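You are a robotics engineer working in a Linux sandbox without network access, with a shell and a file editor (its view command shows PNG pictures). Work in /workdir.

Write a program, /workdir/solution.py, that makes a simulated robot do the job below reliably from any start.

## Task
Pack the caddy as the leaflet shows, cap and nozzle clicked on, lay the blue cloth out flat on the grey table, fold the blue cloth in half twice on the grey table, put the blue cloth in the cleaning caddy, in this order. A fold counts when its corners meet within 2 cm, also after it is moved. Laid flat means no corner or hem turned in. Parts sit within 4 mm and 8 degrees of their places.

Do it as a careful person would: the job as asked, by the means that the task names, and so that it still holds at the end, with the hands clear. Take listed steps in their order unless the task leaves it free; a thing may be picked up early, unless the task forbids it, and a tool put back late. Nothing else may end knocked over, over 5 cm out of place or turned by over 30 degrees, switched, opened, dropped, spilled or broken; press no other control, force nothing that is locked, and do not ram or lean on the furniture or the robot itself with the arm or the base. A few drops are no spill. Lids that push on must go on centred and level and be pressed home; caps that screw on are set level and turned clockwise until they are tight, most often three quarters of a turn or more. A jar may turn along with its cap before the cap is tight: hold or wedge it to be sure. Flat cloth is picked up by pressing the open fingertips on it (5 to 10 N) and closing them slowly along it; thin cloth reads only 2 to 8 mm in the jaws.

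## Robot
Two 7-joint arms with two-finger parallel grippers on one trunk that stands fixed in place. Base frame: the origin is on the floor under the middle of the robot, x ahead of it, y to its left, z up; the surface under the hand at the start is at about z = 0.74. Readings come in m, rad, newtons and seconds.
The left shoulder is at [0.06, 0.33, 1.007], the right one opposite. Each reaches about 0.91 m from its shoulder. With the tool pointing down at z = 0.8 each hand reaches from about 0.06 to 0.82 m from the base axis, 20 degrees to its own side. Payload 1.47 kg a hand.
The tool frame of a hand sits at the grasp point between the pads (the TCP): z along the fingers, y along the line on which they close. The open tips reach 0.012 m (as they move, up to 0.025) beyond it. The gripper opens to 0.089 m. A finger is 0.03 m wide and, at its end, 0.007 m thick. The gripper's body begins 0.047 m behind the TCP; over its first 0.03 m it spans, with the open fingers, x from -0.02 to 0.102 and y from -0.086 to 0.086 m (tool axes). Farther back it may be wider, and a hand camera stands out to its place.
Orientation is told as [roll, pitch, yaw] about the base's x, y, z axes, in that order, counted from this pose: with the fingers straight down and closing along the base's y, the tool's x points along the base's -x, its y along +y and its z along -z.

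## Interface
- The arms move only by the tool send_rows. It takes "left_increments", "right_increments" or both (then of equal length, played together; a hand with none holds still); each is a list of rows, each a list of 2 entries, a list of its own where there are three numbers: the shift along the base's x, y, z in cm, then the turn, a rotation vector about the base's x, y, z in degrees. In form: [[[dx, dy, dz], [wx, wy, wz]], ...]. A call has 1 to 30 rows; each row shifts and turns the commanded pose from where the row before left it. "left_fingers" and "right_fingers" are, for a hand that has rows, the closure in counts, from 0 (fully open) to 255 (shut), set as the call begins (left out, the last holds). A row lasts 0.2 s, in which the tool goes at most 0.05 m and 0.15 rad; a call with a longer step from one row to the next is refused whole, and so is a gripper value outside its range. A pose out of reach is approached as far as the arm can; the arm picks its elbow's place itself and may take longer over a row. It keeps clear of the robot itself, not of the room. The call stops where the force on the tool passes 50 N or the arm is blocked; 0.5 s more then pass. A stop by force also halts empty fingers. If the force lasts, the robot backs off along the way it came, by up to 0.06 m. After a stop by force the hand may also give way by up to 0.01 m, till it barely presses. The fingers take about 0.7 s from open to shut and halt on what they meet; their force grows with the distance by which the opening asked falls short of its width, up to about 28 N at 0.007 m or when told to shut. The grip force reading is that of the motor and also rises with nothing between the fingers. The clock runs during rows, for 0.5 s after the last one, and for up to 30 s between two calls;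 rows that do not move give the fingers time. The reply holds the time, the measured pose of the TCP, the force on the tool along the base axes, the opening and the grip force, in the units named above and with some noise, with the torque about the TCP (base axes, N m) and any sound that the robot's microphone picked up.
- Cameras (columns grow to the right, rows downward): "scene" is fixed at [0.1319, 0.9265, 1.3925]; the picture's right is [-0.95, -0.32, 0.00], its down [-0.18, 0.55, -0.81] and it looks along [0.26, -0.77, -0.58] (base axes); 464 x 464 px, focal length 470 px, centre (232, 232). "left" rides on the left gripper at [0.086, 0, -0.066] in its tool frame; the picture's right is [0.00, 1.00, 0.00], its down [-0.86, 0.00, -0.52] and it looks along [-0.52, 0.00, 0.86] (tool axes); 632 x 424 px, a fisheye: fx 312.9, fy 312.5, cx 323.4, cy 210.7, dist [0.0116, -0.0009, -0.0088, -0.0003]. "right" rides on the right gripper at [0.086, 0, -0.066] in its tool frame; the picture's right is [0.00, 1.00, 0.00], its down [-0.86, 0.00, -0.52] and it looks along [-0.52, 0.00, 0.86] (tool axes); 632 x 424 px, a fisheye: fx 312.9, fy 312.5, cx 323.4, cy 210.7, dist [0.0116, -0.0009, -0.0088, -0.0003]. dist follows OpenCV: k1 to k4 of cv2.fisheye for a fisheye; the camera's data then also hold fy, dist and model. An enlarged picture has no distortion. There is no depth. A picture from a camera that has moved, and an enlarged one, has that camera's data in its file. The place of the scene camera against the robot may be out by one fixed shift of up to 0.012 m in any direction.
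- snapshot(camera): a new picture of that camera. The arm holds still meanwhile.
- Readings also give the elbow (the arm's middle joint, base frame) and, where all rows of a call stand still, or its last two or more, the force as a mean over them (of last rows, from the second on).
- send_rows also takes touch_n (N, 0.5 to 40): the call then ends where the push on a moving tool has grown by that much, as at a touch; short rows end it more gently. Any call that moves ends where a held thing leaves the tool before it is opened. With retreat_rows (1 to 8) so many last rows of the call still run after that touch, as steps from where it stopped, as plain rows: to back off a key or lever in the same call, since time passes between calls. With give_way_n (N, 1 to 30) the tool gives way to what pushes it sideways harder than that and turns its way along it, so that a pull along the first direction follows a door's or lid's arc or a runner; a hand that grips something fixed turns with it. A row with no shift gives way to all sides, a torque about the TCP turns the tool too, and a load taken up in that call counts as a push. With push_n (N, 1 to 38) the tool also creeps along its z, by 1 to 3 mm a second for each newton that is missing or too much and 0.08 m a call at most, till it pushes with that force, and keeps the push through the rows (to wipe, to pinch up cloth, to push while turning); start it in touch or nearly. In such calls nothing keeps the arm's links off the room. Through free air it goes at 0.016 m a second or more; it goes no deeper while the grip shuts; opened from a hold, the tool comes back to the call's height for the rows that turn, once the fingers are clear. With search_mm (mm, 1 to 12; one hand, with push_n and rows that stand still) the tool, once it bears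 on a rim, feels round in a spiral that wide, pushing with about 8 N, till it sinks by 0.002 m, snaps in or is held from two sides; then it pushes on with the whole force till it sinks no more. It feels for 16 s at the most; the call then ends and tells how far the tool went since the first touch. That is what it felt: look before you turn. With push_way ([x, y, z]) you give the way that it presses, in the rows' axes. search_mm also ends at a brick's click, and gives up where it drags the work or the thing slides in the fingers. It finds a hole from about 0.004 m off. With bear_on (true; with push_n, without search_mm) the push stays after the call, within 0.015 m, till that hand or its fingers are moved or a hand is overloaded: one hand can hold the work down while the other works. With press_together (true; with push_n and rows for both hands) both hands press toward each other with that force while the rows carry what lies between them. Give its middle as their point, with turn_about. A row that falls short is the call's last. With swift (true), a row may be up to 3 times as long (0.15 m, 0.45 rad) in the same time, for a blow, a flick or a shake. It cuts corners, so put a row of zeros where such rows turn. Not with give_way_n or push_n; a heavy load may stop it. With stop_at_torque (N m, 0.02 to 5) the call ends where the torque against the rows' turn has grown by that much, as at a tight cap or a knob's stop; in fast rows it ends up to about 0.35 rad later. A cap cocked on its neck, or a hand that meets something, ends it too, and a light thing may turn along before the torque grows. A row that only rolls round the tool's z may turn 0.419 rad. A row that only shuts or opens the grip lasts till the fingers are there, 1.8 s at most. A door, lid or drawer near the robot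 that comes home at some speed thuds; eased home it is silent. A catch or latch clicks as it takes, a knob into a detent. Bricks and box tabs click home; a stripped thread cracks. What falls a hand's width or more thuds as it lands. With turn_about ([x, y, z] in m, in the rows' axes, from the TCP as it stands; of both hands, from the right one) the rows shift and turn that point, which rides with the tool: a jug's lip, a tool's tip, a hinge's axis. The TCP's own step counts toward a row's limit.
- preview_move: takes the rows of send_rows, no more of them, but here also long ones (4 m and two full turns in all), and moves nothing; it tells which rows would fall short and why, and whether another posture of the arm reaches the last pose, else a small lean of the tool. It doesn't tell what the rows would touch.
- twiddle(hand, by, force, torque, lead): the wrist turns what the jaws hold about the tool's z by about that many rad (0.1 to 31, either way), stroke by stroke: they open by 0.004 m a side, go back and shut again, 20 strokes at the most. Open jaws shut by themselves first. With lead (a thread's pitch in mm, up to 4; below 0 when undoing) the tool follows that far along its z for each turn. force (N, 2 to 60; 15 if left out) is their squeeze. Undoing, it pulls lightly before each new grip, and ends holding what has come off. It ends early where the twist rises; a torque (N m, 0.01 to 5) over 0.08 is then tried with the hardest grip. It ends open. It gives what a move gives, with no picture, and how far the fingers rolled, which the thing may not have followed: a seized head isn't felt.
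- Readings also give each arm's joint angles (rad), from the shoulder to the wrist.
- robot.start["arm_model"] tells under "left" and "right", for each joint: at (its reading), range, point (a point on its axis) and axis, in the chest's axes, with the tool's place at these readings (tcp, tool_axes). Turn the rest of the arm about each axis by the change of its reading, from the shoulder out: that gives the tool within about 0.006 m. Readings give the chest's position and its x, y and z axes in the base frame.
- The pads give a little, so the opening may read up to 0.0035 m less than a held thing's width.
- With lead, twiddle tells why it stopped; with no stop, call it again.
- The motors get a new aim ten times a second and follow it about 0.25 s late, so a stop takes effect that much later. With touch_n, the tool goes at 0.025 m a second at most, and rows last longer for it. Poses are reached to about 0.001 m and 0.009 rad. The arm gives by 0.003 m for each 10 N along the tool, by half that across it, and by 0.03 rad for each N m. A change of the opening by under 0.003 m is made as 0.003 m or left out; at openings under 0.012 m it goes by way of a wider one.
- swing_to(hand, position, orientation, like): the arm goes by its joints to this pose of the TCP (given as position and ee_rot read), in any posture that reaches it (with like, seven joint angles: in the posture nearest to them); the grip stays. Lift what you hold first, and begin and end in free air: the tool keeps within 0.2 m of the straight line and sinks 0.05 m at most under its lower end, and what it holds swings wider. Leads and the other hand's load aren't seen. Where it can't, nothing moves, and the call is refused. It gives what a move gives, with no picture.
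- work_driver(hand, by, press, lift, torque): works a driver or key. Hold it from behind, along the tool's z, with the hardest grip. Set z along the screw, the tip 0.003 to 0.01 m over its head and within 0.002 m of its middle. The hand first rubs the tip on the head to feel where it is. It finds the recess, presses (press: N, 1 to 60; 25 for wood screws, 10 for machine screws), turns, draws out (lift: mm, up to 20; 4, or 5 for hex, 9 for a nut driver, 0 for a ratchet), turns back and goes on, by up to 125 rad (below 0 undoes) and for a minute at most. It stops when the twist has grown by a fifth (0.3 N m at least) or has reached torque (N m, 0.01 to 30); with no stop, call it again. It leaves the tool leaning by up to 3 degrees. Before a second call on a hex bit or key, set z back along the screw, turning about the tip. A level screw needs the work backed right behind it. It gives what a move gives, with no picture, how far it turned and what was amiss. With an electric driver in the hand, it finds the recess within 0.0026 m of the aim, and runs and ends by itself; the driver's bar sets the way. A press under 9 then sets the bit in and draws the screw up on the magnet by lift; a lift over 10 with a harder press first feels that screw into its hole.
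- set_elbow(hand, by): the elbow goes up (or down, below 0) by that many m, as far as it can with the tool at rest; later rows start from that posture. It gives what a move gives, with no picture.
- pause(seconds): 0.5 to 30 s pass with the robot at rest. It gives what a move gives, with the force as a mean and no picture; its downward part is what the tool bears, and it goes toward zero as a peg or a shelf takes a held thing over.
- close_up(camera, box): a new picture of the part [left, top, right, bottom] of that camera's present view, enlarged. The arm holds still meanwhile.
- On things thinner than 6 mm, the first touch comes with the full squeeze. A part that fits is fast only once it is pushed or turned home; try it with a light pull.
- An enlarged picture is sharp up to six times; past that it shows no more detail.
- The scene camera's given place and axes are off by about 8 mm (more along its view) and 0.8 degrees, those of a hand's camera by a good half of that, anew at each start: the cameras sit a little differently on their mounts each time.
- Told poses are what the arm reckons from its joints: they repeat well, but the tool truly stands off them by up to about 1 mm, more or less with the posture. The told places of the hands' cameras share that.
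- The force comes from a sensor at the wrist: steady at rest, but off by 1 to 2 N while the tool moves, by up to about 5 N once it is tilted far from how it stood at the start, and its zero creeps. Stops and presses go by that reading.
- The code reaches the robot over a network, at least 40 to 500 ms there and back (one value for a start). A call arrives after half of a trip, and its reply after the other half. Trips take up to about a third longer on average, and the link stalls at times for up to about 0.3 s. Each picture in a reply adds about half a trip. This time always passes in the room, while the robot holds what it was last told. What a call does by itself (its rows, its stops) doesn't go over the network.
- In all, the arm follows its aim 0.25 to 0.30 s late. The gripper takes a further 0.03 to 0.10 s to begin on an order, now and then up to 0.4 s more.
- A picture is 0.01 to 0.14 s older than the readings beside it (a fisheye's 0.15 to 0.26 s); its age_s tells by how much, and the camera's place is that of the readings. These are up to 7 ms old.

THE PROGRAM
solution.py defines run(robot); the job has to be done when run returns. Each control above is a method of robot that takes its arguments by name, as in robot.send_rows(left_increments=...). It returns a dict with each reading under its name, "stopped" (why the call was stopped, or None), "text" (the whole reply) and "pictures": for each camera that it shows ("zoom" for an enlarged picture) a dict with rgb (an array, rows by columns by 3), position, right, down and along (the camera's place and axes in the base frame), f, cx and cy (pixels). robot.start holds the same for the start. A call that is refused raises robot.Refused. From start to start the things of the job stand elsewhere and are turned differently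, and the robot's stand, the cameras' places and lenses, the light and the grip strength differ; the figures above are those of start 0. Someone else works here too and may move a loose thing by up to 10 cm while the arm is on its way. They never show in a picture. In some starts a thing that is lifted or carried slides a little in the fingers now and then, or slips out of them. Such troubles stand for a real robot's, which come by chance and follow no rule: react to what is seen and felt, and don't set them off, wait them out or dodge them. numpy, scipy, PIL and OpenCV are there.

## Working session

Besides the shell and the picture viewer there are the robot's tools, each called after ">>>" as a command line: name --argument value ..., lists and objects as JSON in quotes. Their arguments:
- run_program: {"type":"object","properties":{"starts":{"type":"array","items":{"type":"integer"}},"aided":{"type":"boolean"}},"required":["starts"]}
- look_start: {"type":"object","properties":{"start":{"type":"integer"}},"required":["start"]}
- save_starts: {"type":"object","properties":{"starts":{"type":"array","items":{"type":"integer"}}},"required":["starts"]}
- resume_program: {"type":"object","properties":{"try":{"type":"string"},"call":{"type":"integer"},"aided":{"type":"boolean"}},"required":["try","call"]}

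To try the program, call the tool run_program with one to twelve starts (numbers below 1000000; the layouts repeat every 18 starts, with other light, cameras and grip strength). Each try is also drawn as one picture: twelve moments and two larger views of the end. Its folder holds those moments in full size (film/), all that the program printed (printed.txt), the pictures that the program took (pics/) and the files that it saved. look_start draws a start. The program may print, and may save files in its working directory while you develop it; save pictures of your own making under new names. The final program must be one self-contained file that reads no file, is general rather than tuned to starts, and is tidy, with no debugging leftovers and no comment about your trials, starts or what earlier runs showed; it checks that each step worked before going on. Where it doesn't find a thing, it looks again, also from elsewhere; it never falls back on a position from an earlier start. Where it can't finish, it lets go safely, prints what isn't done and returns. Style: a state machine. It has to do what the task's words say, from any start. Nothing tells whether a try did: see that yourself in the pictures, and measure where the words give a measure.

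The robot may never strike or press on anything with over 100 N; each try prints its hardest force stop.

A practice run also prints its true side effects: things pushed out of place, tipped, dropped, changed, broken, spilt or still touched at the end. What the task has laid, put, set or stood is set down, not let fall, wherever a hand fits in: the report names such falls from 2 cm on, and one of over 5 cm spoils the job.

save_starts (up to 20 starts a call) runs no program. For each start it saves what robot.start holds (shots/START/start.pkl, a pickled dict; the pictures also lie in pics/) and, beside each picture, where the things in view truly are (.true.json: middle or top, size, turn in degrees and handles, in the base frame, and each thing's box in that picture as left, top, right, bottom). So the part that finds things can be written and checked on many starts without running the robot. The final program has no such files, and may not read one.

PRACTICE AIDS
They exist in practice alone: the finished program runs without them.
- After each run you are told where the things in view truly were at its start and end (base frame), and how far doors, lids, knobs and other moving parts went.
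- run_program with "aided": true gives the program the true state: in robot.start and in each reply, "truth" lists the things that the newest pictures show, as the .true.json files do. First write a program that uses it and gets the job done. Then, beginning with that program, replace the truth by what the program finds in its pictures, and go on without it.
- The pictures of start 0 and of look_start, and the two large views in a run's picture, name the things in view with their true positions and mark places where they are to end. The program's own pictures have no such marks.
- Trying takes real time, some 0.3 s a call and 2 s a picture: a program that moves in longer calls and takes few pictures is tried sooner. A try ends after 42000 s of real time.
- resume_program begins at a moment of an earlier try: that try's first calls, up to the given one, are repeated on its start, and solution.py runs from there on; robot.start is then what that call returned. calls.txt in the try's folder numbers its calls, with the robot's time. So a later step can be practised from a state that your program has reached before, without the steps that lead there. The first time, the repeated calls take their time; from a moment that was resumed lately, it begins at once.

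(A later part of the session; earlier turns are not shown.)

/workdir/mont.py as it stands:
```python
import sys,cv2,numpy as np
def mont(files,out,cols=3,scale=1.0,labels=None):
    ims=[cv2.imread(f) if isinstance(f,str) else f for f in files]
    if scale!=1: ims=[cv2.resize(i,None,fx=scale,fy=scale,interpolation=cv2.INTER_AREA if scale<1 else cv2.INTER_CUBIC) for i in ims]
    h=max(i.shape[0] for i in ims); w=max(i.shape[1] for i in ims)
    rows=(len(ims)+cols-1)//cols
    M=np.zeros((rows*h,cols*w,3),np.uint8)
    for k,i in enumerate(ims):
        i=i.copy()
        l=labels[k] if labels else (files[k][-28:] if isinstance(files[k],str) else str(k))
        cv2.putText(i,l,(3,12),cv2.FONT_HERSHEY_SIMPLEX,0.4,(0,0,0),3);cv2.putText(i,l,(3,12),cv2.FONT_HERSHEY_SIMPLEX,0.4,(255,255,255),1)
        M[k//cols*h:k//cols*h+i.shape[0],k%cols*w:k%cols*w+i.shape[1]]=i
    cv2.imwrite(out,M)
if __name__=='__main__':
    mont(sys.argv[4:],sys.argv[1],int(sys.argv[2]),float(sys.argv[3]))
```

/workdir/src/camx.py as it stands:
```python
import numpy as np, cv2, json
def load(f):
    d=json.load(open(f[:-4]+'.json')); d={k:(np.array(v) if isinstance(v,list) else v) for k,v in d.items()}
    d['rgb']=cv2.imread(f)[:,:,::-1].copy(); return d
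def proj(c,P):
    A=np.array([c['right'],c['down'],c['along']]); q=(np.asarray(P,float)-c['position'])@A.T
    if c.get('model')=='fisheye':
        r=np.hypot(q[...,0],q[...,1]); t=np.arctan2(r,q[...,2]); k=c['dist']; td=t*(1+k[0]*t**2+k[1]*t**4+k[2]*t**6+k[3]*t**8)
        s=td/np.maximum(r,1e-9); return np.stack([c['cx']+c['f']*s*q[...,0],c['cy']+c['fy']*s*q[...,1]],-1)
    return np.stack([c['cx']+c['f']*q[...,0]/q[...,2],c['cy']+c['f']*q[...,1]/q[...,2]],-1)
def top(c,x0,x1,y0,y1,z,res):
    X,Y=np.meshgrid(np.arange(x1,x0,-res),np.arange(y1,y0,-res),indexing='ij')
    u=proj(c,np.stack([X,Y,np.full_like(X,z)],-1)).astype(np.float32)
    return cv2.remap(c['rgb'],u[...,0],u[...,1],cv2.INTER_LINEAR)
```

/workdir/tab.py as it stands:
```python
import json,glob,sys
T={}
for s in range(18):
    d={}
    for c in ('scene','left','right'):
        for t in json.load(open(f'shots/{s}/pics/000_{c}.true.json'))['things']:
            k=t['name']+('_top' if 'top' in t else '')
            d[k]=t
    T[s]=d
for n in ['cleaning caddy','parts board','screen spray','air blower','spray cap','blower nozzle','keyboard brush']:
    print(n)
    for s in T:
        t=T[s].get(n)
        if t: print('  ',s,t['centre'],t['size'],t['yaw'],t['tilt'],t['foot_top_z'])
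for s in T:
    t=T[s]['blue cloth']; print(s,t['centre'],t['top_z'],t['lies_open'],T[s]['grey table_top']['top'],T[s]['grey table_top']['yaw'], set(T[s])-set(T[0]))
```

View /workdir/v/a.png

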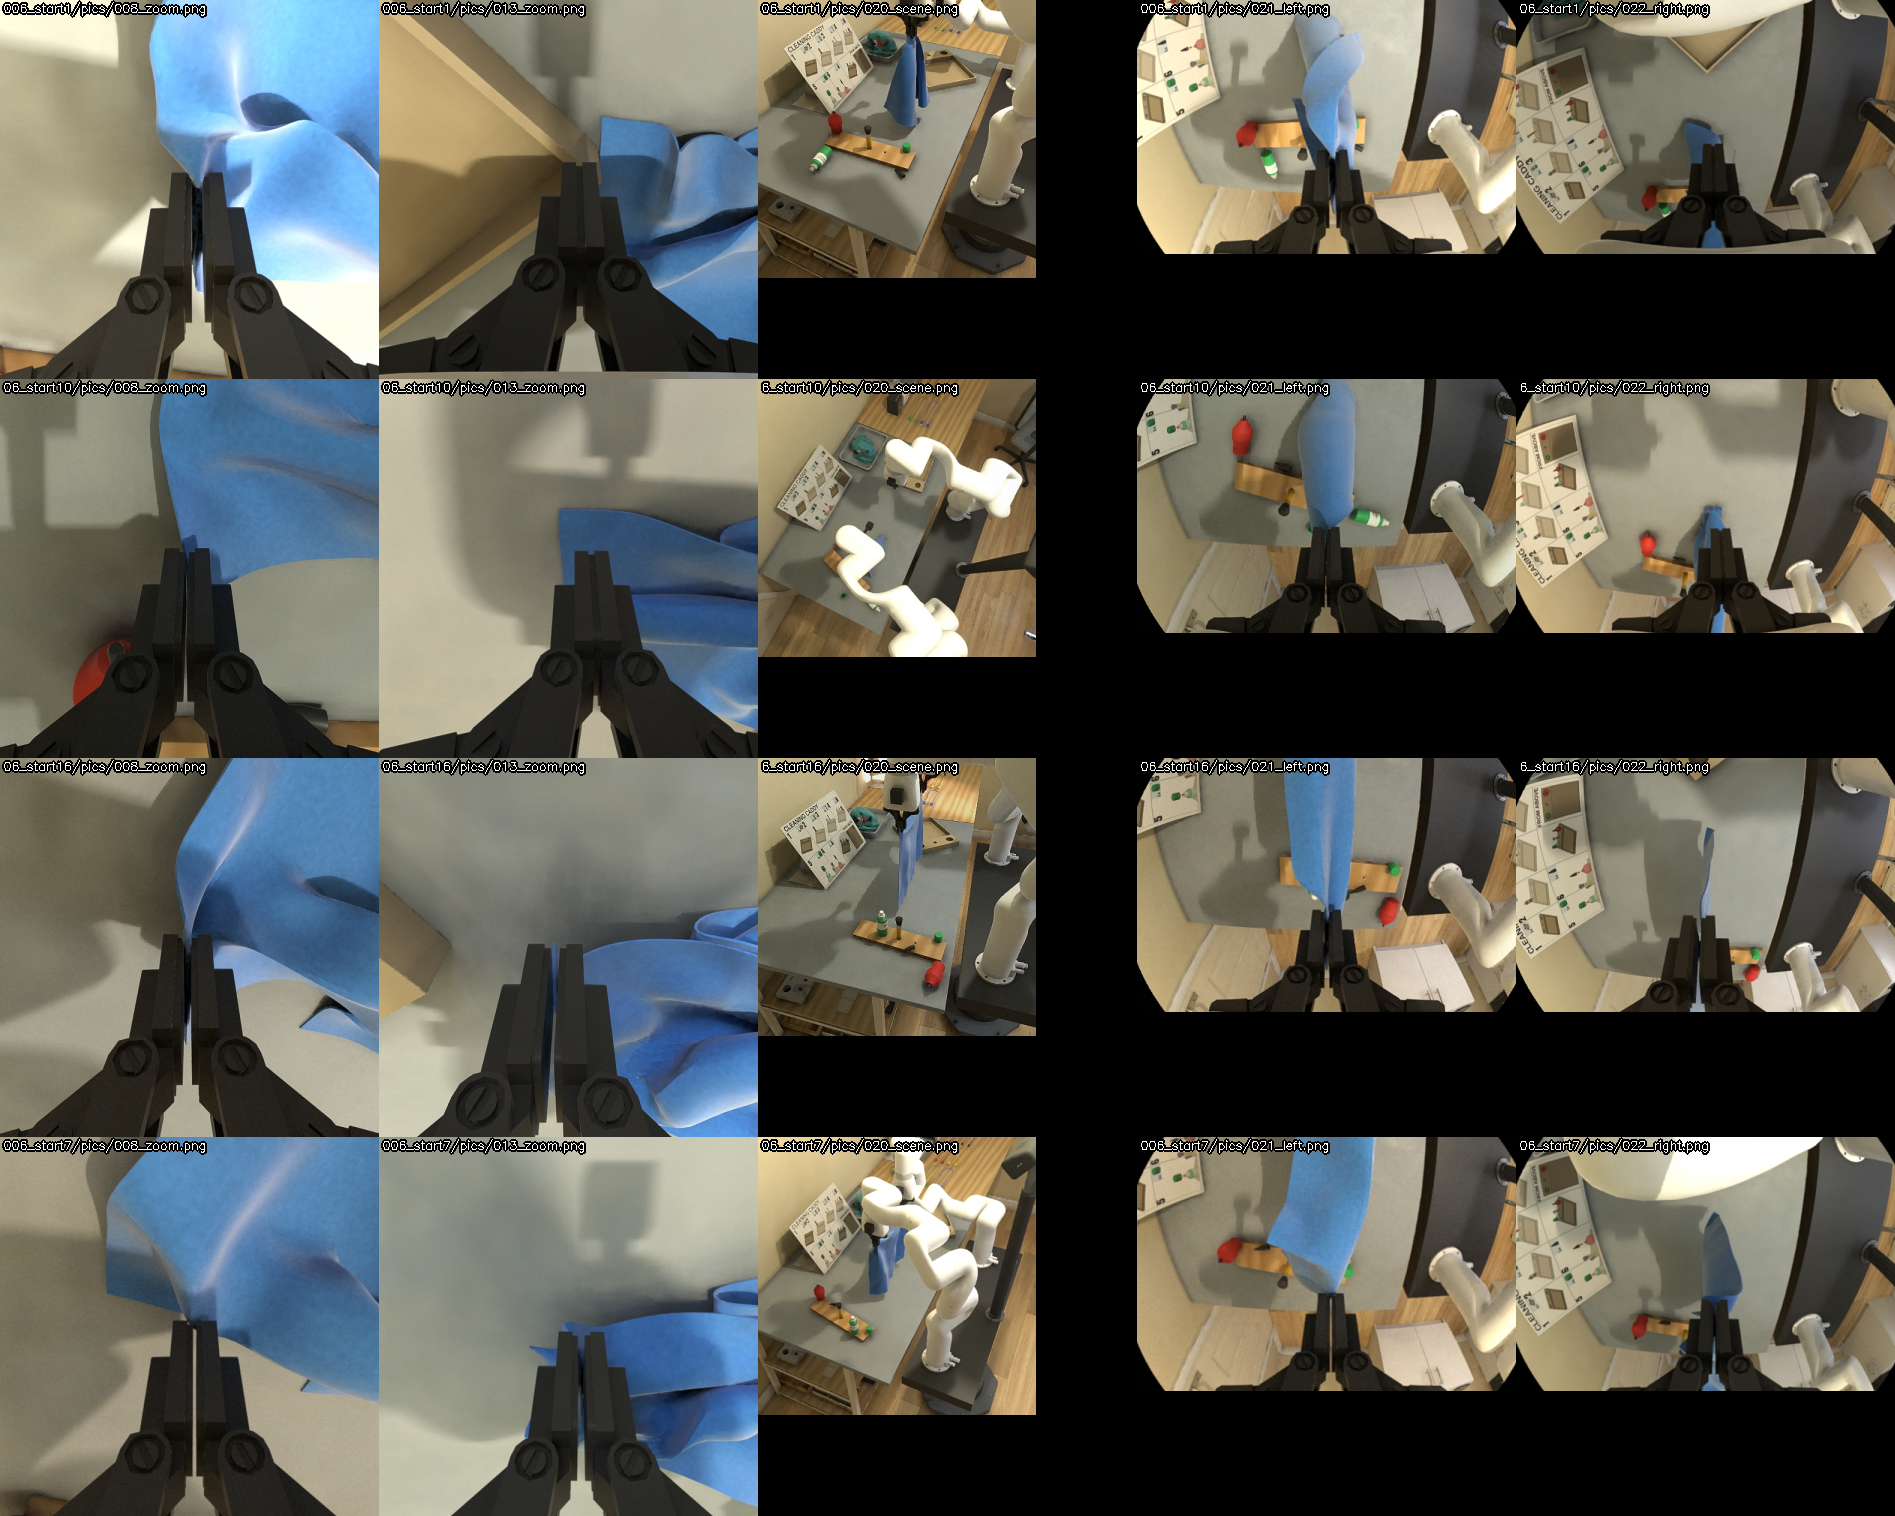

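```bash
cd /workdir
python3 - <<'E'
import pickle,numpy as np,json,cv2
np.set_printoptions(precision=4,suppress=True,linewidth=200)
from scipy.spatial.transform import Rotation as Rot
for s in (0,5):
  d=pickle.load(open(f'shots/{s}/start.pkl','rb'))
  for h in ('left','right'):
    m=d['arm_model'][h]; P=np.array(m['point']);A=np.array(m['axis']);q=-np.array(m['at'])
    R=np.eye(3);t=np.zeros(3);Ps=[];As=[]
    for i in range(7):
        Ps.append(R@P[i]+t);As.append(R@A[i]);r=Rot.from_rotvec(A[i]/np.linalg.norm(A[i])*q[i]).as_matrix()
        t=R@(P[i]-r@P[i])+t;R=R@r
    print(h,np.array(Ps).round(3).tolist(),np.array(As).round(2).tolist(),R@m['tcp']+t,(R@np.array(m['tool_axes']).T).round(2).tolist())
for s in range(18):
    d=pickle.load(open(f'shots/{s}/start.pkl','rb')); print(s,d['left_joint angles'],d['right_joint angles'],d['left_position'],d['right_position'])
# free squares
def rect(c,size,yaw):
    a=np.radians(yaw);R=np.array([[np.cos(a),-np.sin(a)],[np.sin(a),np.cos(a)]]);return np.array(c[:2])+(np.array([[1,1],[1,-1],[-1,-1],[-1,1]])*np.array(size[:2])/2)@R.T
for s in range(18):
    T={}
    for c in ('scene','left','right'):
        for t in json.load(open(f'shots/{s}/pics/000_{c}.true.json'))['things']: T[t['name']+('_top' if 'top' in t else '')]=t
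    obs=[rect(T[n]['centre'],T[n]['size'],T[n]['yaw']) for n in('cleaning caddy','parts board')]
    pts=np.concatenate([np.linspace(o[i],o[(i+1)%4],40) for o in obs for i in range(4)]+[np.linspace([.2,-.5],[.2,.5],60),np.linspace([.75,-.5],[.75,.5],60)])
    res=[]
    for ang in (0,-10,10,-20,20,-30,30):
        a=np.radians(ang);R=np.array([[np.cos(a),-np.sin(a)],[np.sin(a),np.cos(a)]])
        G=np.stack(np.meshgrid(np.arange(.35,.62,.005),np.arange(-.15,.2,.005)),-1).reshape(-1,2)
        h=np.abs((pts[None]-G[:,None])@R).max(-1).min(-1);k=h.argmax();res.append((round(2*h[k],3),ang,G[k].round(2).tolist()))
    print(s,res[0],max(res),T.get('caddy leaflet',''))
E
```

```text
left [[0.06, 0.33, 0.0], [0.06, 0.33, 0.0], [0.06, 0.33, 0.293], [0.112, 0.33, 0.293], [0.035, 0.33, 0.636], [0.035, 0.33, 0.636], [-0.041, 0.33, 0.732]] [[0.0, 0.0, -1.0], [0.0, 1.0, 0.0], [0.0, 0.0, -1.0], [0.0, 1.0, 0.0], [-0.0, -0.0, -1.0], [0.0, 1.0, -0.0], [0.0, -0.0, -1.0]] [-0.0409  0.3299  0.8823] [[-1.0, -0.0, -0.0], [0.0, -1.0, 0.0], [-0.0, 0.0, 1.0]]
right [[0.06, -0.33, 0.0], [0.06, -0.33, 0.0], [0.06, -0.33, 0.293], [0.113, -0.33, 0.293], [0.035, -0.33, 0.635], [0.035, -0.33, 0.635], [-0.041, -0.33, 0.732]] [[0.0, 0.0, 1.0], [0.0, 1.0, 0.0], [-0.0, 0.0, 1.0], [0.0, 1.0, -0.0], [0.0, 0.0, 1.0], [0.0, 1.0, 0.0], [-0.0, -0.0, 1.0]] [-0.0411 -0.33    0.8821] [[-1.0, -0.0, -0.0], [0.0, -1.0, -0.0], [-0.0, -0.0, 1.0]]
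left [[0.06, 0.33, 0.0], [0.06, 0.33, 0.0], [0.06, 0.33, 0.293], [0.112, 0.33, 0.293], [0.035, 0.33, 0.636], [0.035, 0.33, 0.636], [-0.041, 0.33, 0.733]] [[0.0, 0.0, -1.0], [0.0, 1.0, 0.0], [0.0, -0.0, -1.0], [-0.0, 1.0, 0.0], [0.0, 0.0, -1.0], [-0.0, 1.0, 0.0], [0.0, 0.0, -1.0]] [-0.0411  0.3299  0.8823] [[-1.0, 0.0, -0.0], [-0.0, -1.0, -0.0], [-0.0, -0.0, 1.0]]
right [[0.06, -0.33, 0.0], [0.06, -0.33, 0.0], [0.06, -0.33, 0.293], [0.112, -0.33, 0.293], [0.035, -0.33, 0.635], [0.035, -0.33, 0.635], [-0.041, -0.33, 0.732]] [[0.0, 0.0, 1.0], [-0.0, 1.0, 0.0], [-0.0, -0.0, 1.0], [0.0, 1.0, -0.0], [0.0, 0.0, 1.0], [0.0, 1.0, -0.0], [-0.0, 0.0, 1.0]] [-0.041  -0.33    0.8822] [[-1.0, -0.0, -0.0], [0.0, -1.0, 0.0], [-0.0, 0.0, 1.0]]
0 [0.876, -0.281, -0.208, 2.063, -0.059, 1.356, -2.452] [1.319, -0.698, -0.771, 2.217, -0.468, 1.478, -2.417] [0.3803, 0.094, 1.0581] [0.3962, -0.239, 1.046]
1 [0.705, -0.199, -0.229, 2.014, -0.045, 1.321, -2.648] [1.59, -0.782, -1.0, 2.168, -0.637, 1.487, -2.325] [0.4394, 0.1453, 1.0479] [0.4309, -0.2389, 1.0213]
2 [0.709, -0.134, -0.206, 2.065, -0.03, 1.208, -2.627] [1.187, -0.442, -0.963, 2.079, -0.368, 1.342, -2.784] [0.4461, 0.1243, 1.0087] [0.4718, -0.313, 1.0308]
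3 [0.651, -0.199, 0.028, 1.944, 0.007, 1.395, -2.464] [-1.075, -0.382, 0.803, 1.967, 0.274, 1.452, 2.8] [0.3861, 0.0645, 1.0747] [0.4645, -0.3685, 1.0791]
4 [0.672, -0.342, -0.269, 2.135, -0.093, 1.34, -2.702] [1.401, -0.565, -0.819, 2.122, -0.407, 1.44, -2.419] [0.4183, 0.1978, 1.0494] [0.416, -0.2033, 1.0528]
5 [0.677, -0.293, -0.246, 2.023, -0.072, 1.407, -2.69] [1.009, -0.48, -0.363, 2.103, -0.166, 1.492, -2.443] [0.4256, 0.1813, 1.075] [0.3598, -0.1553, 1.0919]
6 [0.482, -0.01, 0.098, 1.89, 0.0, 1.264, -2.564] [-1.073, -0.688, 0.737, 2.204, 0.443, 1.492, 2.641] [0.4575, 0.0703, 1.0237] [0.4041, -0.3493, 1.0539]
7 [0.347, 0.0, 0.133, 1.92, -0.002, 1.222, -2.66] [1.314, -0.55, -1.107, 2.152, -0.508, 1.295, -2.716] [0.483, 0.1102, 1.0089] [0.4739, -0.3294, 0.9942]
8 [0.082, 0.065, 0.387, 1.922, -0.026, 1.159, -2.662] [1.283, -0.792, -0.689, 2.135, -0.475, 1.656, -2.428] [0.5002, 0.1124, 0.9836] [0.3762, -0.2698, 1.0939]
9 [0.939, -0.382, -0.29, 2.089, -0.108, 1.419, -2.456] [1.368, -0.609, -0.791, 2.129, -0.421, 1.477, -2.423] [0.3708, 0.1263, 1.0757] [0.409, -0.2168, 1.0598]
10 [0.497, -0.063, 0.044, 1.969, 0.003, 1.236, -2.602] [-1.124, -0.661, 0.887, 2.162, 0.497, 1.452, 2.723] [0.4532, 0.0936, 1.0161] [0.4328, -0.3129, 1.0391]
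11 [0.576, -0.178, 0.11, 1.997, 0.019, 1.321, -2.463] [1.283, -0.738, -0.724, 2.18, -0.463, 1.562, -2.433] [0.3874, 0.0561, 1.049] [0.3868, -0.2549, 1.0696]
12 [0.508, -0.019, 0.068, 1.838, 0.0, 1.321, -2.564] [1.278, -0.787, -0.696, 2.147, -0.471, 1.646, -2.429] [0.4575, 0.0713, 1.0452] [0.3762, -0.2701, 1.0886]
13 [0.089, 0.084, 0.396, 1.834, -0.035, 1.23, -2.646] [1.244, -0.812, -0.7, 2.222, -0.487, 1.595, -2.436] [0.5055, 0.1041, 1.0067] [0.3737, -0.2735, 1.068]
14 [1.473, -0.675, -0.815, 2.054, -0.473, 1.588, -2.367] [0.387, 0.0, 0.077, 1.812, 0.0, 1.328, -2.679] [0.4063, 0.2216, 1.0864] [0.4894, -0.1157, 1.0463]
15 [0.698, -0.209, -0.019, 1.925, -0.003, 1.426, -2.463] [1.232, -0.525, -0.927, 2.21, -0.431, 1.293, -2.641] [0.3852, 0.0697, 1.0847] [0.4478, -0.2812, 1.0031]
16 [0.661, -0.25, -0.009, 2.0, -0.002, 1.391, -2.489] [-1.054, -0.335, 0.771, 2.054, 0.237, 1.339, 2.773] [0.3824, 0.0843, 1.0724] [0.4661, -0.3953, 1.0436]
17 [0.572, -0.127, 0.147, 1.918, 0.019, 1.349, -2.428] [-1.037, -0.168, 0.717, 2.005, 0.115, 1.265, 2.779] [0.39, 0.0352, 1.0578] [0.4866, -0.4454, 1.0261]
0 (np.float64(0.462), 0, [0.52, -0.07]) (np.float64(0.462), 0, [0.52, -0.07]) 
1 (np.float64(0.416), 0, [0.54, 0.09]) (np.float64(0.416), 0, [0.54, 0.09]) 
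2 (np.float64(0.419), 0, [0.54, 0.04]) (np.float64(0.421), 10, [0.46, 0.05]) 
3 (np.float64(0.431), 0, [0.42, -0.04]) (np.float64(0.434), -10, [0.46, -0.02]) 
4 (np.float64(0.44), 0, [0.42, 0.13]) (np.float64(0.44), 0, [0.42, 0.13]) 
5 (np.float64(0.454), 0, [0.52, 0.08]) (np.float64(0.454), 0, [0.52, 0.08]) 
6 (np.float64(0.457), 0, [0.43, -0.02]) (np.float64(0.476), 10, [0.48, -0.01]) 
7 (np.float64(0.543), 0, [0.48, -0.03]) (np.float64(0.543), 0, [0.48, -0.03]) 
8 (np.float64(0.324), 0, [0.36, 0.01]) (np.float64(0.332), -10, [0.51, 0.0]) {'name': 'caddy leaflet', 'centre': [0.85, -0.087, 0.873], 'size': [0.42, 0.193, 0.265], 'yaw': -86.0, 'tilt': 0, 'foot_top_z': [0.74, 1.005], 'box': [308, 287, 516, 443]}
9 (np.float64(0.508), 0, [0.46, -0.0]) (np.float64(0.508), 0, [0.46, -0.0]) 
10 (np.float64(0.548), 0, [0.48, -0.06]) (np.float64(0.548), 0, [0.48, -0.06]) 
11 (np.float64(0.505), 0, [0.46, -0.02]) (np.float64(0.505), 0, [0.46, -0.02]) 
12 (np.float64(0.462), 0, [0.44, 0.0]) (np.float64(0.477), -10, [0.48, 0.03]) 
13 (np.float64(0.394), 0, [0.55, 0.04]) (np.float64(0.406), 10, [0.49, 0.04]) {'name': 'caddy leaflet', 'centre': [0.845, -0.112, 0.873], 'size': [0.42, 0.193, 0.265], 'yaw': -89.0, 'tilt': 0, 'foot_top_z': [0.74, 1.005], 'box': [291, 298, 510, 407]}
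14 (np.float64(0.427), 0, [0.42, 0.1]) (np.float64(0.427), 0, [0.42, 0.1]) 
15 (np.float64(0.477), 0, [0.44, -0.04]) (np.float64(0.477), 0, [0.44, -0.04]) 
16 (np.float64(0.498), 0, [0.45, 0.0]) (np.float64(0.498), 0, [0.45, 0.0]) 
17 (np.float64(0.55), 0, [0.48, -0.06]) (np.float64(0.55), 0, [0.48, -0.06]) 
```

```bash
cd /workdir; cat > src/a_base.py <<'E'
import cv2
import numpy as np
from scipy.optimize import least_squares
from scipy.spatial.transform import Rotation

HANDS = ("left", "right")
UP = np.array([0.0, 0.0, 1.0])
TOOL_DOWN = np.diag([-1.0, 1.0, -1.0])
FULL_GAP = 0.0887


# ---------------------------------------------------------------- geometry

def unit(v):
    v = np.asarray(v, float)
    return v / max(np.linalg.norm(v), 1e-12)


def turn(rotvec):
    return cv2.Rodrigues(np.asarray(rotvec, float))[0]


def rotvec(matrix):
    return Rotation.from_matrix(matrix).as_rotvec()


def angle(a, b):
    return float(np.arccos(np.clip(unit(a) @ unit(b), -1.0, 1.0)))


def heading(azimuth):
    return np.array([np.cos(azimuth), np.sin(azimuth), 0.0])


def azimuth_of(v):
    return float(np.arctan2(v[1], v[0]))


def at_height(point, z):
    return np.array([point[0], point[1], z])


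def tool_axes(camera_side, lean=0.0):
    """Fingers down with the camera towards that azimuth; a positive lean lifts the camera."""
    x = heading(camera_side)
    return np.column_stack([x, np.cross(-UP, x), -UP]) @ turn([0.0, lean, 0.0])


def other(hand):
    return "left" if hand == "right" else "right"


# ---------------------------------------------------------------- the arms

class Arm:
    """Kinematics of one arm, from the model that the robot hands out."""

    def __init__(self, start, hand):
        model = start["arm_model"][hand]
        chest, axes = np.array(start["chest position"]), np.array(start["chest axes"])
        self.zero = np.array(model["at"])
        self.limits = np.array(model["range"])
        self.points = np.array(model["point"]) @ axes + chest
        self.axes = np.array([unit(a) for a in np.array(model["axis"]) @ axes])
        self.tcp = np.array(model["tcp"]) @ axes + chest
        self.tool = Rotation.from_matrix((np.array(model["tool_axes"]) @ axes).T).as_matrix()
        self.shoulder = self.points[0]

    def forward(self, q):
        R, t = np.eye(3), np.zeros(3)
        points, axes = np.empty((7, 3)), np.empty((7, 3))
        for i in range(7):
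            points[i], axes[i] = R @ self.points[i] + t, R @ self.axes[i]
            R = R @ turn(self.axes[i] * (q[i] - self.zero[i]))
            t = points[i] - R @ self.points[i]
        return R @ self.tcp + t, R @ self.tool, points, axes

    def solve(self, p, R, seed):
        """Joint angles for a pose, with the elbow kept up; None where it is out of reach."""
        q = np.array(seed, float)
        for _ in range(40):
            tcp, tool, points, axes = self.forward(q)
            error = np.r_[p - tcp, 0.25 * cv2.Rodrigues(R @ tool.T)[0].ravel(), -0.02 * q[2]]
            if np.abs(error[:6]).max() < 3e-4:
                q[6] = (q[6] + np.pi) % (2 * np.pi) - np.pi
                return q
            J = np.vstack([np.cross(axes, tcp - points).T, 0.25 * axes.T, 0.02 * np.eye(7)[2]])
            step = np.linalg.solve(J.T @ J + 2e-4 * np.eye(7), J.T @ error)
            q += step * min(1.0, 0.5 / max(np.abs(step).max(), 1e-9))
            q[:6] = np.clip(q[:6], self.limits[:6, 0] + 0.1, self.limits[:6, 1] - 0.1)
            q[3] = max(q[3], 0.25)
        return None

    def posture(self, p, R):
        """The plain elbow-up posture for a pose."""
        bearing = azimuth_of(p - 0.25 * R[:, 2] - self.shoulder)
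        seed = np.array([bearing * np.sign(self.axes[0, 2]), 0.0, 0.0, 1.9, 0.0, 1.2, 0.0])
        _, tool, _, axes = self.forward(seed)
        tilt = np.cross(tool[:, 2], R[:, 2])
        upright = turn(-unit(tilt) * angle(tool[:, 2], R[:, 2])) @ R
        seed[6] = rotvec(upright @ tool.T) @ axes[6]
        return self.solve(np.asarray(p, float), R, seed)

    def ease(self, p, R):
        """Room left in the tightest joint (rad) at that pose; below zero where it can't be held."""
        q = self.posture(p, R)
        if q is None:
            return -1.0
        return float(np.minimum(q - self.limits[:, 0], self.limits[:, 1] - q).min())


class Body:
    """Moves the two arms and keeps the newest readings."""

    STEP, TURN = 0.048, 0.145

    def __init__(self, robot):
        self.robot = robot
        self.reading = robot.start
        self.arms = {hand: Arm(robot.start, hand) for hand in HANDS}
        self.aim = {hand: self.pose(hand) for hand in HANDS}

    def call(self, name, **arguments):
        reply = getattr(self.robot, name)(**arguments)
        if "left_position" in reply:
            self.reading = reply
        return reply

    def pose(self, hand):
        R = Rotation.from_euler("xyz", self.reading[hand + "_ee_rot"]).as_matrix() @ TOOL_DOWN
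        return np.array(self.reading[hand + "_position"]), R

    def joints(self, hand):
        return np.array(self.reading[hand + "_joint angles"])

    def gap(self, hand):
        return self.reading[hand + "_finger_gap"]

    def force(self, hand):
        return np.array(self.reading[hand + "_force"])

    def follow(self, paths, gaps=None, **options):
        """Plays lists of poses, a row each; gaps sets the jaws' openings as it begins."""
        count = max(len(path) for path in paths.values())
        rows = {}
        for hand, path in paths.items():
            poses = [self.aim[hand]] + list(path) + [path[-1]] * (count - len(path))
            rows[hand] = [[(100 * (b[0] - a[0])).tolist(), np.degrees(rotvec(b[1] @ a[1].T)).tolist()]
                          for a, b in zip(poses, poses[1:])]
        for first in range(0, count, 30):
            arguments = {hand + "_increments": rows[hand][first:first + 30] for hand in rows}
            for hand, gap in (gaps or {}).items():
                arguments[hand + "_fingers"] = int(np.clip(round(255 * (1 - gap / FULL_GAP)), 0, 255))
            reply = self.call("send_rows", **arguments, **options)
            if reply["stopped"]:
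                break
        for hand, path in paths.items():
            self.aim[hand] = self.pose(hand) if reply["stopped"] or "push_n" in options else path[-1]
        return reply

    def line(self, start, end, count):
        swing = rotvec(end[1] @ start[1].T)
        return [(start[0] + s * (end[0] - start[0]), turn(s * swing) @ start[1])
                for s in np.arange(1, count + 1) / count]

    def rows_needed(self, start, end, step):
        return max(1, int(np.ceil(max(np.linalg.norm(end[0] - start[0]) / step,
                                      np.linalg.norm(rotvec(end[1] @ start[1].T)) / self.TURN))))

    def through(self, routes, step=STEP):
        """Rows along straight legs through the given poses, the hands keeping pace leg by leg."""
        paths = {hand: [] for hand in routes}
        last = {hand: self.aim[hand] for hand in routes}
        for leg in range(max(len(route) for route in routes.values())):
            ends = {hand: route[min(leg, len(route) - 1)] for hand, route in routes.items()}
            ends = {hand: (np.asarray(p, float), last[hand][1] if R is None else R) for hand, (p, R) in ends.items()}
            count = max(self.rows_needed(last[hand], ends[hand], step) for hand in routes)
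            for hand in routes:
                paths[hand] += self.line(last[hand], ends[hand], count)
            last = ends
        return paths

    def move(self, hand, p, R=None, gap=None, step=STEP, **options):
        return self.follow(self.through({hand: [(p, R)]}, step), None if gap is None else {hand: gap}, **options)

    def still(self, hands, rows, gaps=None, **options):
        return self.follow({hand: [self.aim[hand]] * rows for hand in hands}, gaps, **options)

    def way_round(self, hand, p, R, pieces=4):
        """Orientations on the way to a pose that keep the wrist off its stops."""
        arm, now = self.arms[hand], self.joints(hand)
        goal = arm.posture(p, R)
        if goal is None:
            return [pose[1] for pose in self.line(self.aim[hand], (p, R), pieces)]
        return [arm.forward(now + s * (goal - now))[1] for s in np.arange(1, pieces) / pieces] + [R]

    def crossing(self, hand, p, R):
        p, start = np.asarray(p, float), self.aim[hand][0]
        turns = self.way_round(hand, p, R)
        return [(start + (i + 1) / len(turns) * (p - start), way) for i, way in enumerate(turns)]

    def swing(self, hand, p, R):
        goal = self.arms[hand].posture(p, R)
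        orientation = Rotation.from_matrix(R @ TOOL_DOWN).as_euler("xyz")
        self.call("swing_to", hand=hand, position=[float(v) for v in p], orientation=orientation.tolist(),
                  like=goal.tolist())
        self.aim[hand] = self.pose(hand)
E
cat > src/dev.py <<'E'

# ---- dev helpers
import time, pickle, traceback
np.set_printoptions(precision=4,suppress=True,linewidth=220)
_LOG=open('log.txt','w'); _T0=time.time(); _N=[0]; _CALLS=[]; _LAST=[None]
def say(*a):
    print(*a,file=_LOG); _LOG.flush()
_call=Body.call
def _logged(self,name,**k):
    r=_call(self,name,**k); _N[0]+=1; _LAST[0]=r
    _CALLS.append((_N[0],name,k,{a:b for a,b in r.items() if a not in('pictures',)},dict(self.aim)))
    if r.get('stopped'): say('   #%d %s STOP %s'%(_N[0],name,r['stopped'][:110]))
    extra=[l for l in r['text'].split('\n') if not l.startswith(('left_','right_','chest','time_s','left joints','right joints','taken')) and 'of its own' not in l and l[:40]!=(r.get('stopped') or '')[:40] and l.strip()]
    if extra: say('   #%d %s TEXT %s'%(_N[0],name,' | '.join(extra)[:300]))
    return r
Body.call=_logged
def show(b,tag,hands=HANDS):
    r=b.reading
    say('#%d t=%.1f real=%.0f %s'%(_N[0],r['time_s'],time.time()-_T0,tag),*['| %s %s F%s gap %.4f gf %.0f'%(h[0],r[h+'_position'],r[h+'_force'],r[h+'_finger_gap'],r[h+'_grip_force']) for h in hands])
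def truth(name,r=None):
    for t in (r or _LAST[0]).get('truth',[]):
        if t['name']==name and 'centre' in t: return t
def dump(): pickle.dump(_CALLS,open('calls.pkl','wb'))
def layout(robot):
    c=truth('blue cloth',robot.start)['centre']
    C=[[0.446,-0.007],[0.441,0.025],[0.444,-0.023],[0.359,-0.024],[0.41,0.029],[0.45,0.09],[0.413,-0.066],[0.484,-0.026],[0.444,-0.012],[0.418,0.067],[0.441,0.042],[0.369,-0.01],[0.493,-0.031],[0.392,-0.056],[0.391,0.142],[0.462,0.008],[0.454,-0.088],[0.444,-0.077]]
    return int(np.argmin(np.linalg.norm(np.array(C)-c[:2],axis=1)))
def run(robot):
    try: experiment(robot)
    except Exception: say(traceback.format_exc()); print(traceback.format_exc()[-300:])
    dump()
E
cat > mkx.sh <<'E'
#!/bin/bash
cd /workdir; cat src/a_base.py "${@:1:$#-1}" src/dev.py "${@: -1}" > solution.py; python3 -m py_compile solution.py
E
chmod +x mkx.sh
python3 - <<'E'
import pickle,time
exec(open('/workdir/src/a_base.py').read())
np.set_printoptions(precision=2,suppress=True,linewidth=200)
d=pickle.load(open('/workdir/shots/0/start.pkl','rb'))
for h in HANDS:
    a=Arm(d,h); print(a.forward(np.array(d[h+'_joint angles']))[0],d[h+'_position'])
    for p,az,lean in [([.45,0,.77],0,0),([.45,0,.77],1.57,0),([.45,0,.77],-1.57,0),([.68,.15,.77],0,0),([.205,.307,.77],0,0),([.731,.195,.78],0,0),([.5,0,.765],-0.64,1.05),([.5,0,.765],-0.64,-.52),([.35,0,1.15],1.57,0)]:
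        t=time.time();R=tool_axes(az,lean);q=a.posture(np.array(p),R);print(h,p,az,lean,R[:,0],R[:,2],q,'%.1fms'%(1e3*(time.time()-t)), None if q is None else a.forward(q)[2][5])
E
```

```text
[0.38 0.09 1.06] [0.3803, 0.094, 1.0581]
left [0.45, 0, 0.77] 0 0 [1. 0. 0.] [ 0.  0. -1.] [ 0.7   0.44  0.    2.08 -0.    0.62  0.7 ] 3.0ms [0.39 0.05 1.02]
left [0.45, 0, 0.77] 1.57 0 [0. 1. 0.] [ 0.  0. -1.] [ 0.7   0.44  0.    2.08 -0.    0.62  2.27] 2.2ms [0.39 0.05 1.02]
left [0.45, 0, 0.77] -1.57 0 [ 0. -1.  0.] [ 0.  0. -1.] [ 0.7   0.44  0.    2.08 -0.    0.62 -0.87] 2.0ms [0.39 0.05 1.02]
left [0.68, 0.15, 0.77] 0 0 [1. 0. 0.] [ 0.  0. -1.] [ 0.28  0.83 -0.    1.4  -0.    0.91  0.28] 2.4ms [0.61 0.17 1.02]
left [0.205, 0.307, 0.77] 0 0 [1. 0. 0.] [ 0.  0. -1.] None 13.0ms None
left [0.731, 0.195, 0.78] 0 0 [1. 0. 0.] [ 0.  0. -1.] [ 0.2   0.98 -0.    1.11 -0.    1.06  0.2 ] 2.3ms [0.66 0.21 1.03]
left [0.5, 0, 0.765] -0.64 1.05 [ 0.4  -0.3   0.87] [ 0.7  -0.52 -0.5 ] [ 0.65  0.81 -0.    2.41  0.01 -1.13  0.  ] 2.9ms [0.3  0.15 0.82]
left [0.5, 0, 0.765] -0.64 -0.52 [ 0.7  -0.52 -0.5 ] [-0.4   0.3  -0.87] [0.64 0.98 0.   1.13 0.   1.55 0.  ] 2.2ms [ 0.55 -0.03  1.02]
left [0.35, 0, 1.15] 1.57 0 [0. 1. 0.] [ 0.  0. -1.] [ 0.85 -0.09  0.    1.62  0.    1.62  2.42] 2.0ms [0.3  0.06 1.4 ]
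[ 0.4  -0.24  1.05] [0.3962, -0.239, 1.046]
right [0.45, 0, 0.77] 0 0 [1. 0. 0.] [ 0.  0. -1.] [ 0.7   0.44 -0.    2.08  0.    0.62  0.7 ] 2.0ms [ 0.39 -0.05  1.02]
right [0.45, 0, 0.77] 1.57 0 [0. 1. 0.] [ 0.  0. -1.] [ 0.7   0.44 -0.    2.08  0.    0.62 -0.87] 1.9ms [ 0.39 -0.05  1.02]
right [0.45, 0, 0.77] -1.57 0 [ 0. -1.  0.] [ 0.  0. -1.] [ 0.7   0.44 -0.    2.08  0.    0.62  2.27] 2.1ms [ 0.39 -0.05  1.02]
right [0.68, 0.15, 0.77] 0 0 [1. 0. 0.] [ 0.  0. -1.] None 14.4ms None
right [0.205, 0.307, 0.77] 0 0 [1. 0. 0.] [ 0.  0. -1.] [ 1.35  0.86 -0.    1.35  0.    0.93  1.35] 2.5ms [0.19 0.23 1.02]
right [0.731, 0.195, 0.78] 0 0 [1. 0. 0.] [ 0.  0. -1.] None 15.3ms None
right [0.5, 0, 0.765] -0.64 1.05 [ 0.4  -0.3   0.87] [ 0.7  -0.52 -0.5 ] [ 1.    0.73 -0.02  1.84 -1.22  1.16  2.52] 2.7ms [0.33 0.07 0.94]
right [0.5, 0, 0.765] -0.64 -0.52 [ 0.7  -0.52 -0.5 ] [-0.4   0.3  -0.87] [0.46 0.71 0.02 1.65 0.52 1.08 0.8 ] 2.1ms [ 0.53 -0.09  1.01]
right [0.35, 0, 1.15] 1.57 0 [0. 1. 0.] [ 0.  0. -1.] [ 0.85 -0.09 -0.    1.62  0.    1.62 -0.72] 1.8ms [ 0.3  -0.06  1.4 ]
```

```bash
cd /workdir; cat > exp/e3.py <<'E'
EDGE={0:(-80,-20),2:(-70,-5),3:(-60,-20),6:(-55,-10),7:(-78,-15),9:(-92,-22),10:(-105,-5),11:(-50,0),12:(-55,5),15:(-92,-25),16:(-60,5),17:(-75,-5)}
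YC={0:-.08,2:.02,3:-.04,6:-.02,7:-.04,9:-.03,10:-.1,11:-.06,12:-.02,15:-.04,16:-.02,17:-.1}
# gap, outer finger offset outside the edge, prepress, lay lean, fold2 hands
VAR={0:(.05,.005,1,0,1),2:(.04,.005,1,0,2),3:(.04,-.009,1,0,1),6:(.05,.005,0,25,2),7:(.04,.005,0,25,1),9:(.03,-.009,1,25,2),10:(.04,.012,1,0,1),11:(.06,.02,1,25,2),12:(.05,-.009,0,0,1),15:(.03,.004,1,25,2),16:(.05,.012,1,25,1),17:(.035,-.009,0,0,2)}
def experiment(robot):
    b=Body(robot); s=layout(robot); gap,off,pre,lean,hands2=VAR[s]; say('layout',s,VAR[s]); lean=np.radians(lean)
    def corners(tag):
        t=truth('blue cloth'); say('   ',tag,t['own_corners'],'open',t['lies_open'],'top',t['top_z']); return np.array(t['own_corners'])
    def pics(*names):
        for n in names:
            if n=='scene': b.call('snapshot',camera='scene')
            else: b.call('close_up',camera=n,box=[130,10,510,390])
    def pinch(hs,z=0.7675):
        b.follow(b.through({h:[(at_height(b.aim[h][0],z+.008),None)] for h in hs},0.03))
        show(b,'above',hs)
        if pre:
            b.follow(b.through({h:[(at_height(b.aim[h][0],z),None)]*3 for h in hs}),push_n=7); show(b,'pressed',hs)
        else:
            b.follow(b.through({h:[(at_height(b.aim[h][0],z-.003),None)] for h in hs})); show(b,'down',hs)
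        b.still(hs,2,{h:0 for h in hs},push_n=7); show(b,'shut',hs)
    for h,y in(('left',.17),('right',-.22)): b.swing(h,np.array([.42,y,1.0]),tool_axes(0))
    show(b,'swung'); say(b.joints('left'),b.joints('right'))
    C=np.array(truth('blue cloth',robot.start)['own_corners']); a3,a2=np.radians(EDGE[s])
    inn=gap/2-off
    P={'left':C[3]+.018*heading(a3)+inn*heading(a3-np.pi/2),'right':C[2]+.018*heading(a2)+inn*heading(a2+np.pi/2)}
    R={'left':tool_axes(a3),'right':tool_axes(a2)}
    b.follow(b.through({h:b.crossing(h,at_height(P[h],.85),R[h]) for h in HANDS}),{h:gap for h in HANDS})
    pinch(HANDS)
    yc=YC[s]; IN={'left':tool_axes(-np.pi/2),'right':tool_axes(np.pi/2)}; SG={'left':1,'right':-1}
    b.follow(b.through({h:[(b.aim[h][0]+[0,0,.05],None),([.36,yc+SG[h]*.135,1.12],IN[h])] for h in HANDS}),{h:0 for h in HANDS}); show(b,'lifted')
    b.follow(b.through({h:[([.36,yc+SG[h]*.175,1.12],None)] for h in HANDS}),touch_n=2.5); show(b,'stretched')
    pics('scene'); corners('hang')
    if min(b.gap(h) for h in HANDS)<0.0003: return
    w=(b.pose('left')[0][1]-b.pose('right')[0][1])/2-.003
    tilt=lambda h,a:turn([0,a,0])@IN[h]
    xf=.66
    path=[(.25,1.12,0),(.27,1.085,0),(.33,1.045,0),(xf-.03,.785,lean),(xf,.771-.002*(lean>0),lean)]
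    b.follow(b.through({h:[([x,yc+SG[h]*w,z],tilt(h,a)) for x,z,a in path] for h in HANDS},0.035)); show(b,'laid'); corners('held')
    b.still(HANDS,1,{h:.025 for h in HANDS}); corners('opened')
    b.follow(b.through({h:[(b.aim[h][0]+[.015,0,.04],None),([.55,yc+SG[h]*.2,.98],IN[h])] for h in HANDS}),{h:gap for h in HANDS}); show(b,'clear')
    pics('scene','left'); C=corners('FLAT')
    say('sides',[round(float(np.linalg.norm(C[i]-C[(i+1)%4])),3) for i in range(4)])
    # fold 1
    e=unit(at_height(C[2]-C[3],0)); n=np.cross(e,UP)
    P={'left':C[3]+.02*e+inn*n,'right':C[2]-.02*e+inn*n}; R={'left':tool_axes(azimuth_of(e)),'right':tool_axes(azimuth_of(-e))}
    e2=unit(at_height(C[1]-C[0],0)); n2=np.cross(e2,UP); mid=(C[0]+C[1])/2; half=np.linalg.norm(P['left']-P['right'])/2
    Q={'left':mid-half*e2-.012*n2,'right':mid+half*e2-.012*n2}
    b.follow(b.through({h:[(at_height(P[h],.80),R[h])] for h in HANDS})); pinch(HANDS); corners('pinched')
    prof=[(0.01,.785,0),(.4,.885,0),(.5,.895,0),(.6,.885,-lean/2),(.95,.79,-lean),(1,.774-.002*(lean>0),-lean)]
    b.follow(b.through({h:[(at_height(P[h]+t*(Q[h]-P[h]),z),turn([0,a,0])@R[h]) for t,z,a in prof] for h in HANDS},0.03),{h:0 for h in HANDS}); show(b,'folded'); corners('held')
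    pics('left')
    b.still(HANDS,1,{h:.025 for h in HANDS}); corners('opened')
    b.follow(b.through({h:[(b.aim[h][0]+[-.01,0,.04],None),([.42,yc+SG[h]*.2,.95],IN[h])] for h in HANDS}),{h:gap for h in HANDS}); show(b,'clear')
    pics('scene','left'); C=corners('FOLD1'); say('miss',C[3]-C[0],C[2]-C[1])
    # fold 2, right end over to the left
    A=(C[1]+C[2])/2; B=(C[0]+C[3])/2; e=unit(at_height(B-A,0)); n=np.cross(e,UP); W=.168
    if hands2==1:
        hs=('right',); P={'right':A+W/2*n+inn*e}; Q={'right':B+W/2*n-.012*e}; R={'right':tool_axes(azimuth_of(n))}; L={'right':lean}
        b.follow(b.through({'left':[([.45,.38,1.02],None)],'right':b.crossing('right',at_height(P['right'],.81),R['right'])}))
    else:
        hs=HANDS; P={'right':A+.02*n+inn*e,'left':A+(W-.022)*n+inn*e}; Q={'right':B+.02*n-.012*e,'left':B+(W-.022)*n-.012*e}
        R={'left':tool_axes(azimuth_of(n)),'right':tool_axes(azimuth_of(-n))}; L={'left':np.radians(40),'right':0}
        b.follow(b.through({h:b.crossing(h,at_height(P[h],.93)+([.03,.12,0] if h=='left' else [0,0,0]),R[h]) for h in hs})); show(b,'over')
        b.follow(b.through({h:[(at_height(P[h],.82),None)] for h in hs})); say(P)
    pinch(hs,.769); corners('pinched')
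    prof=[(0.01,.787,0),(.4,.885,.3),(.5,.895,.5),(.6,.885,.7),(.95,.795,1),(1,.779,1)]
    b.follow(b.through({h:[(at_height(P[h]+t*(Q[h]-P[h]),z),turn(-n*a*L[h])@R[h]) for t,z,a in prof] for h in hs},0.03),{h:0 for h in hs}); show(b,'folded',hs); corners('held'); say(Q)
    pics('scene')
    b.still(hs,1,{h:.025 for h in hs}); corners('opened')
    b.follow(b.through({h:[(b.aim[h][0]+[0,.01,.04],None),(b.aim[h][0]+[0,.12*(h=='left')-.05,.18],None)] for h in hs})); show(b,'clear')
    pics('scene','right'); C=corners('FOLD2'); say('spread',max(np.linalg.norm(p-q) for p in C for q in C))
E
./mkx.sh exp/e3.py
```

```text
(no output)
```

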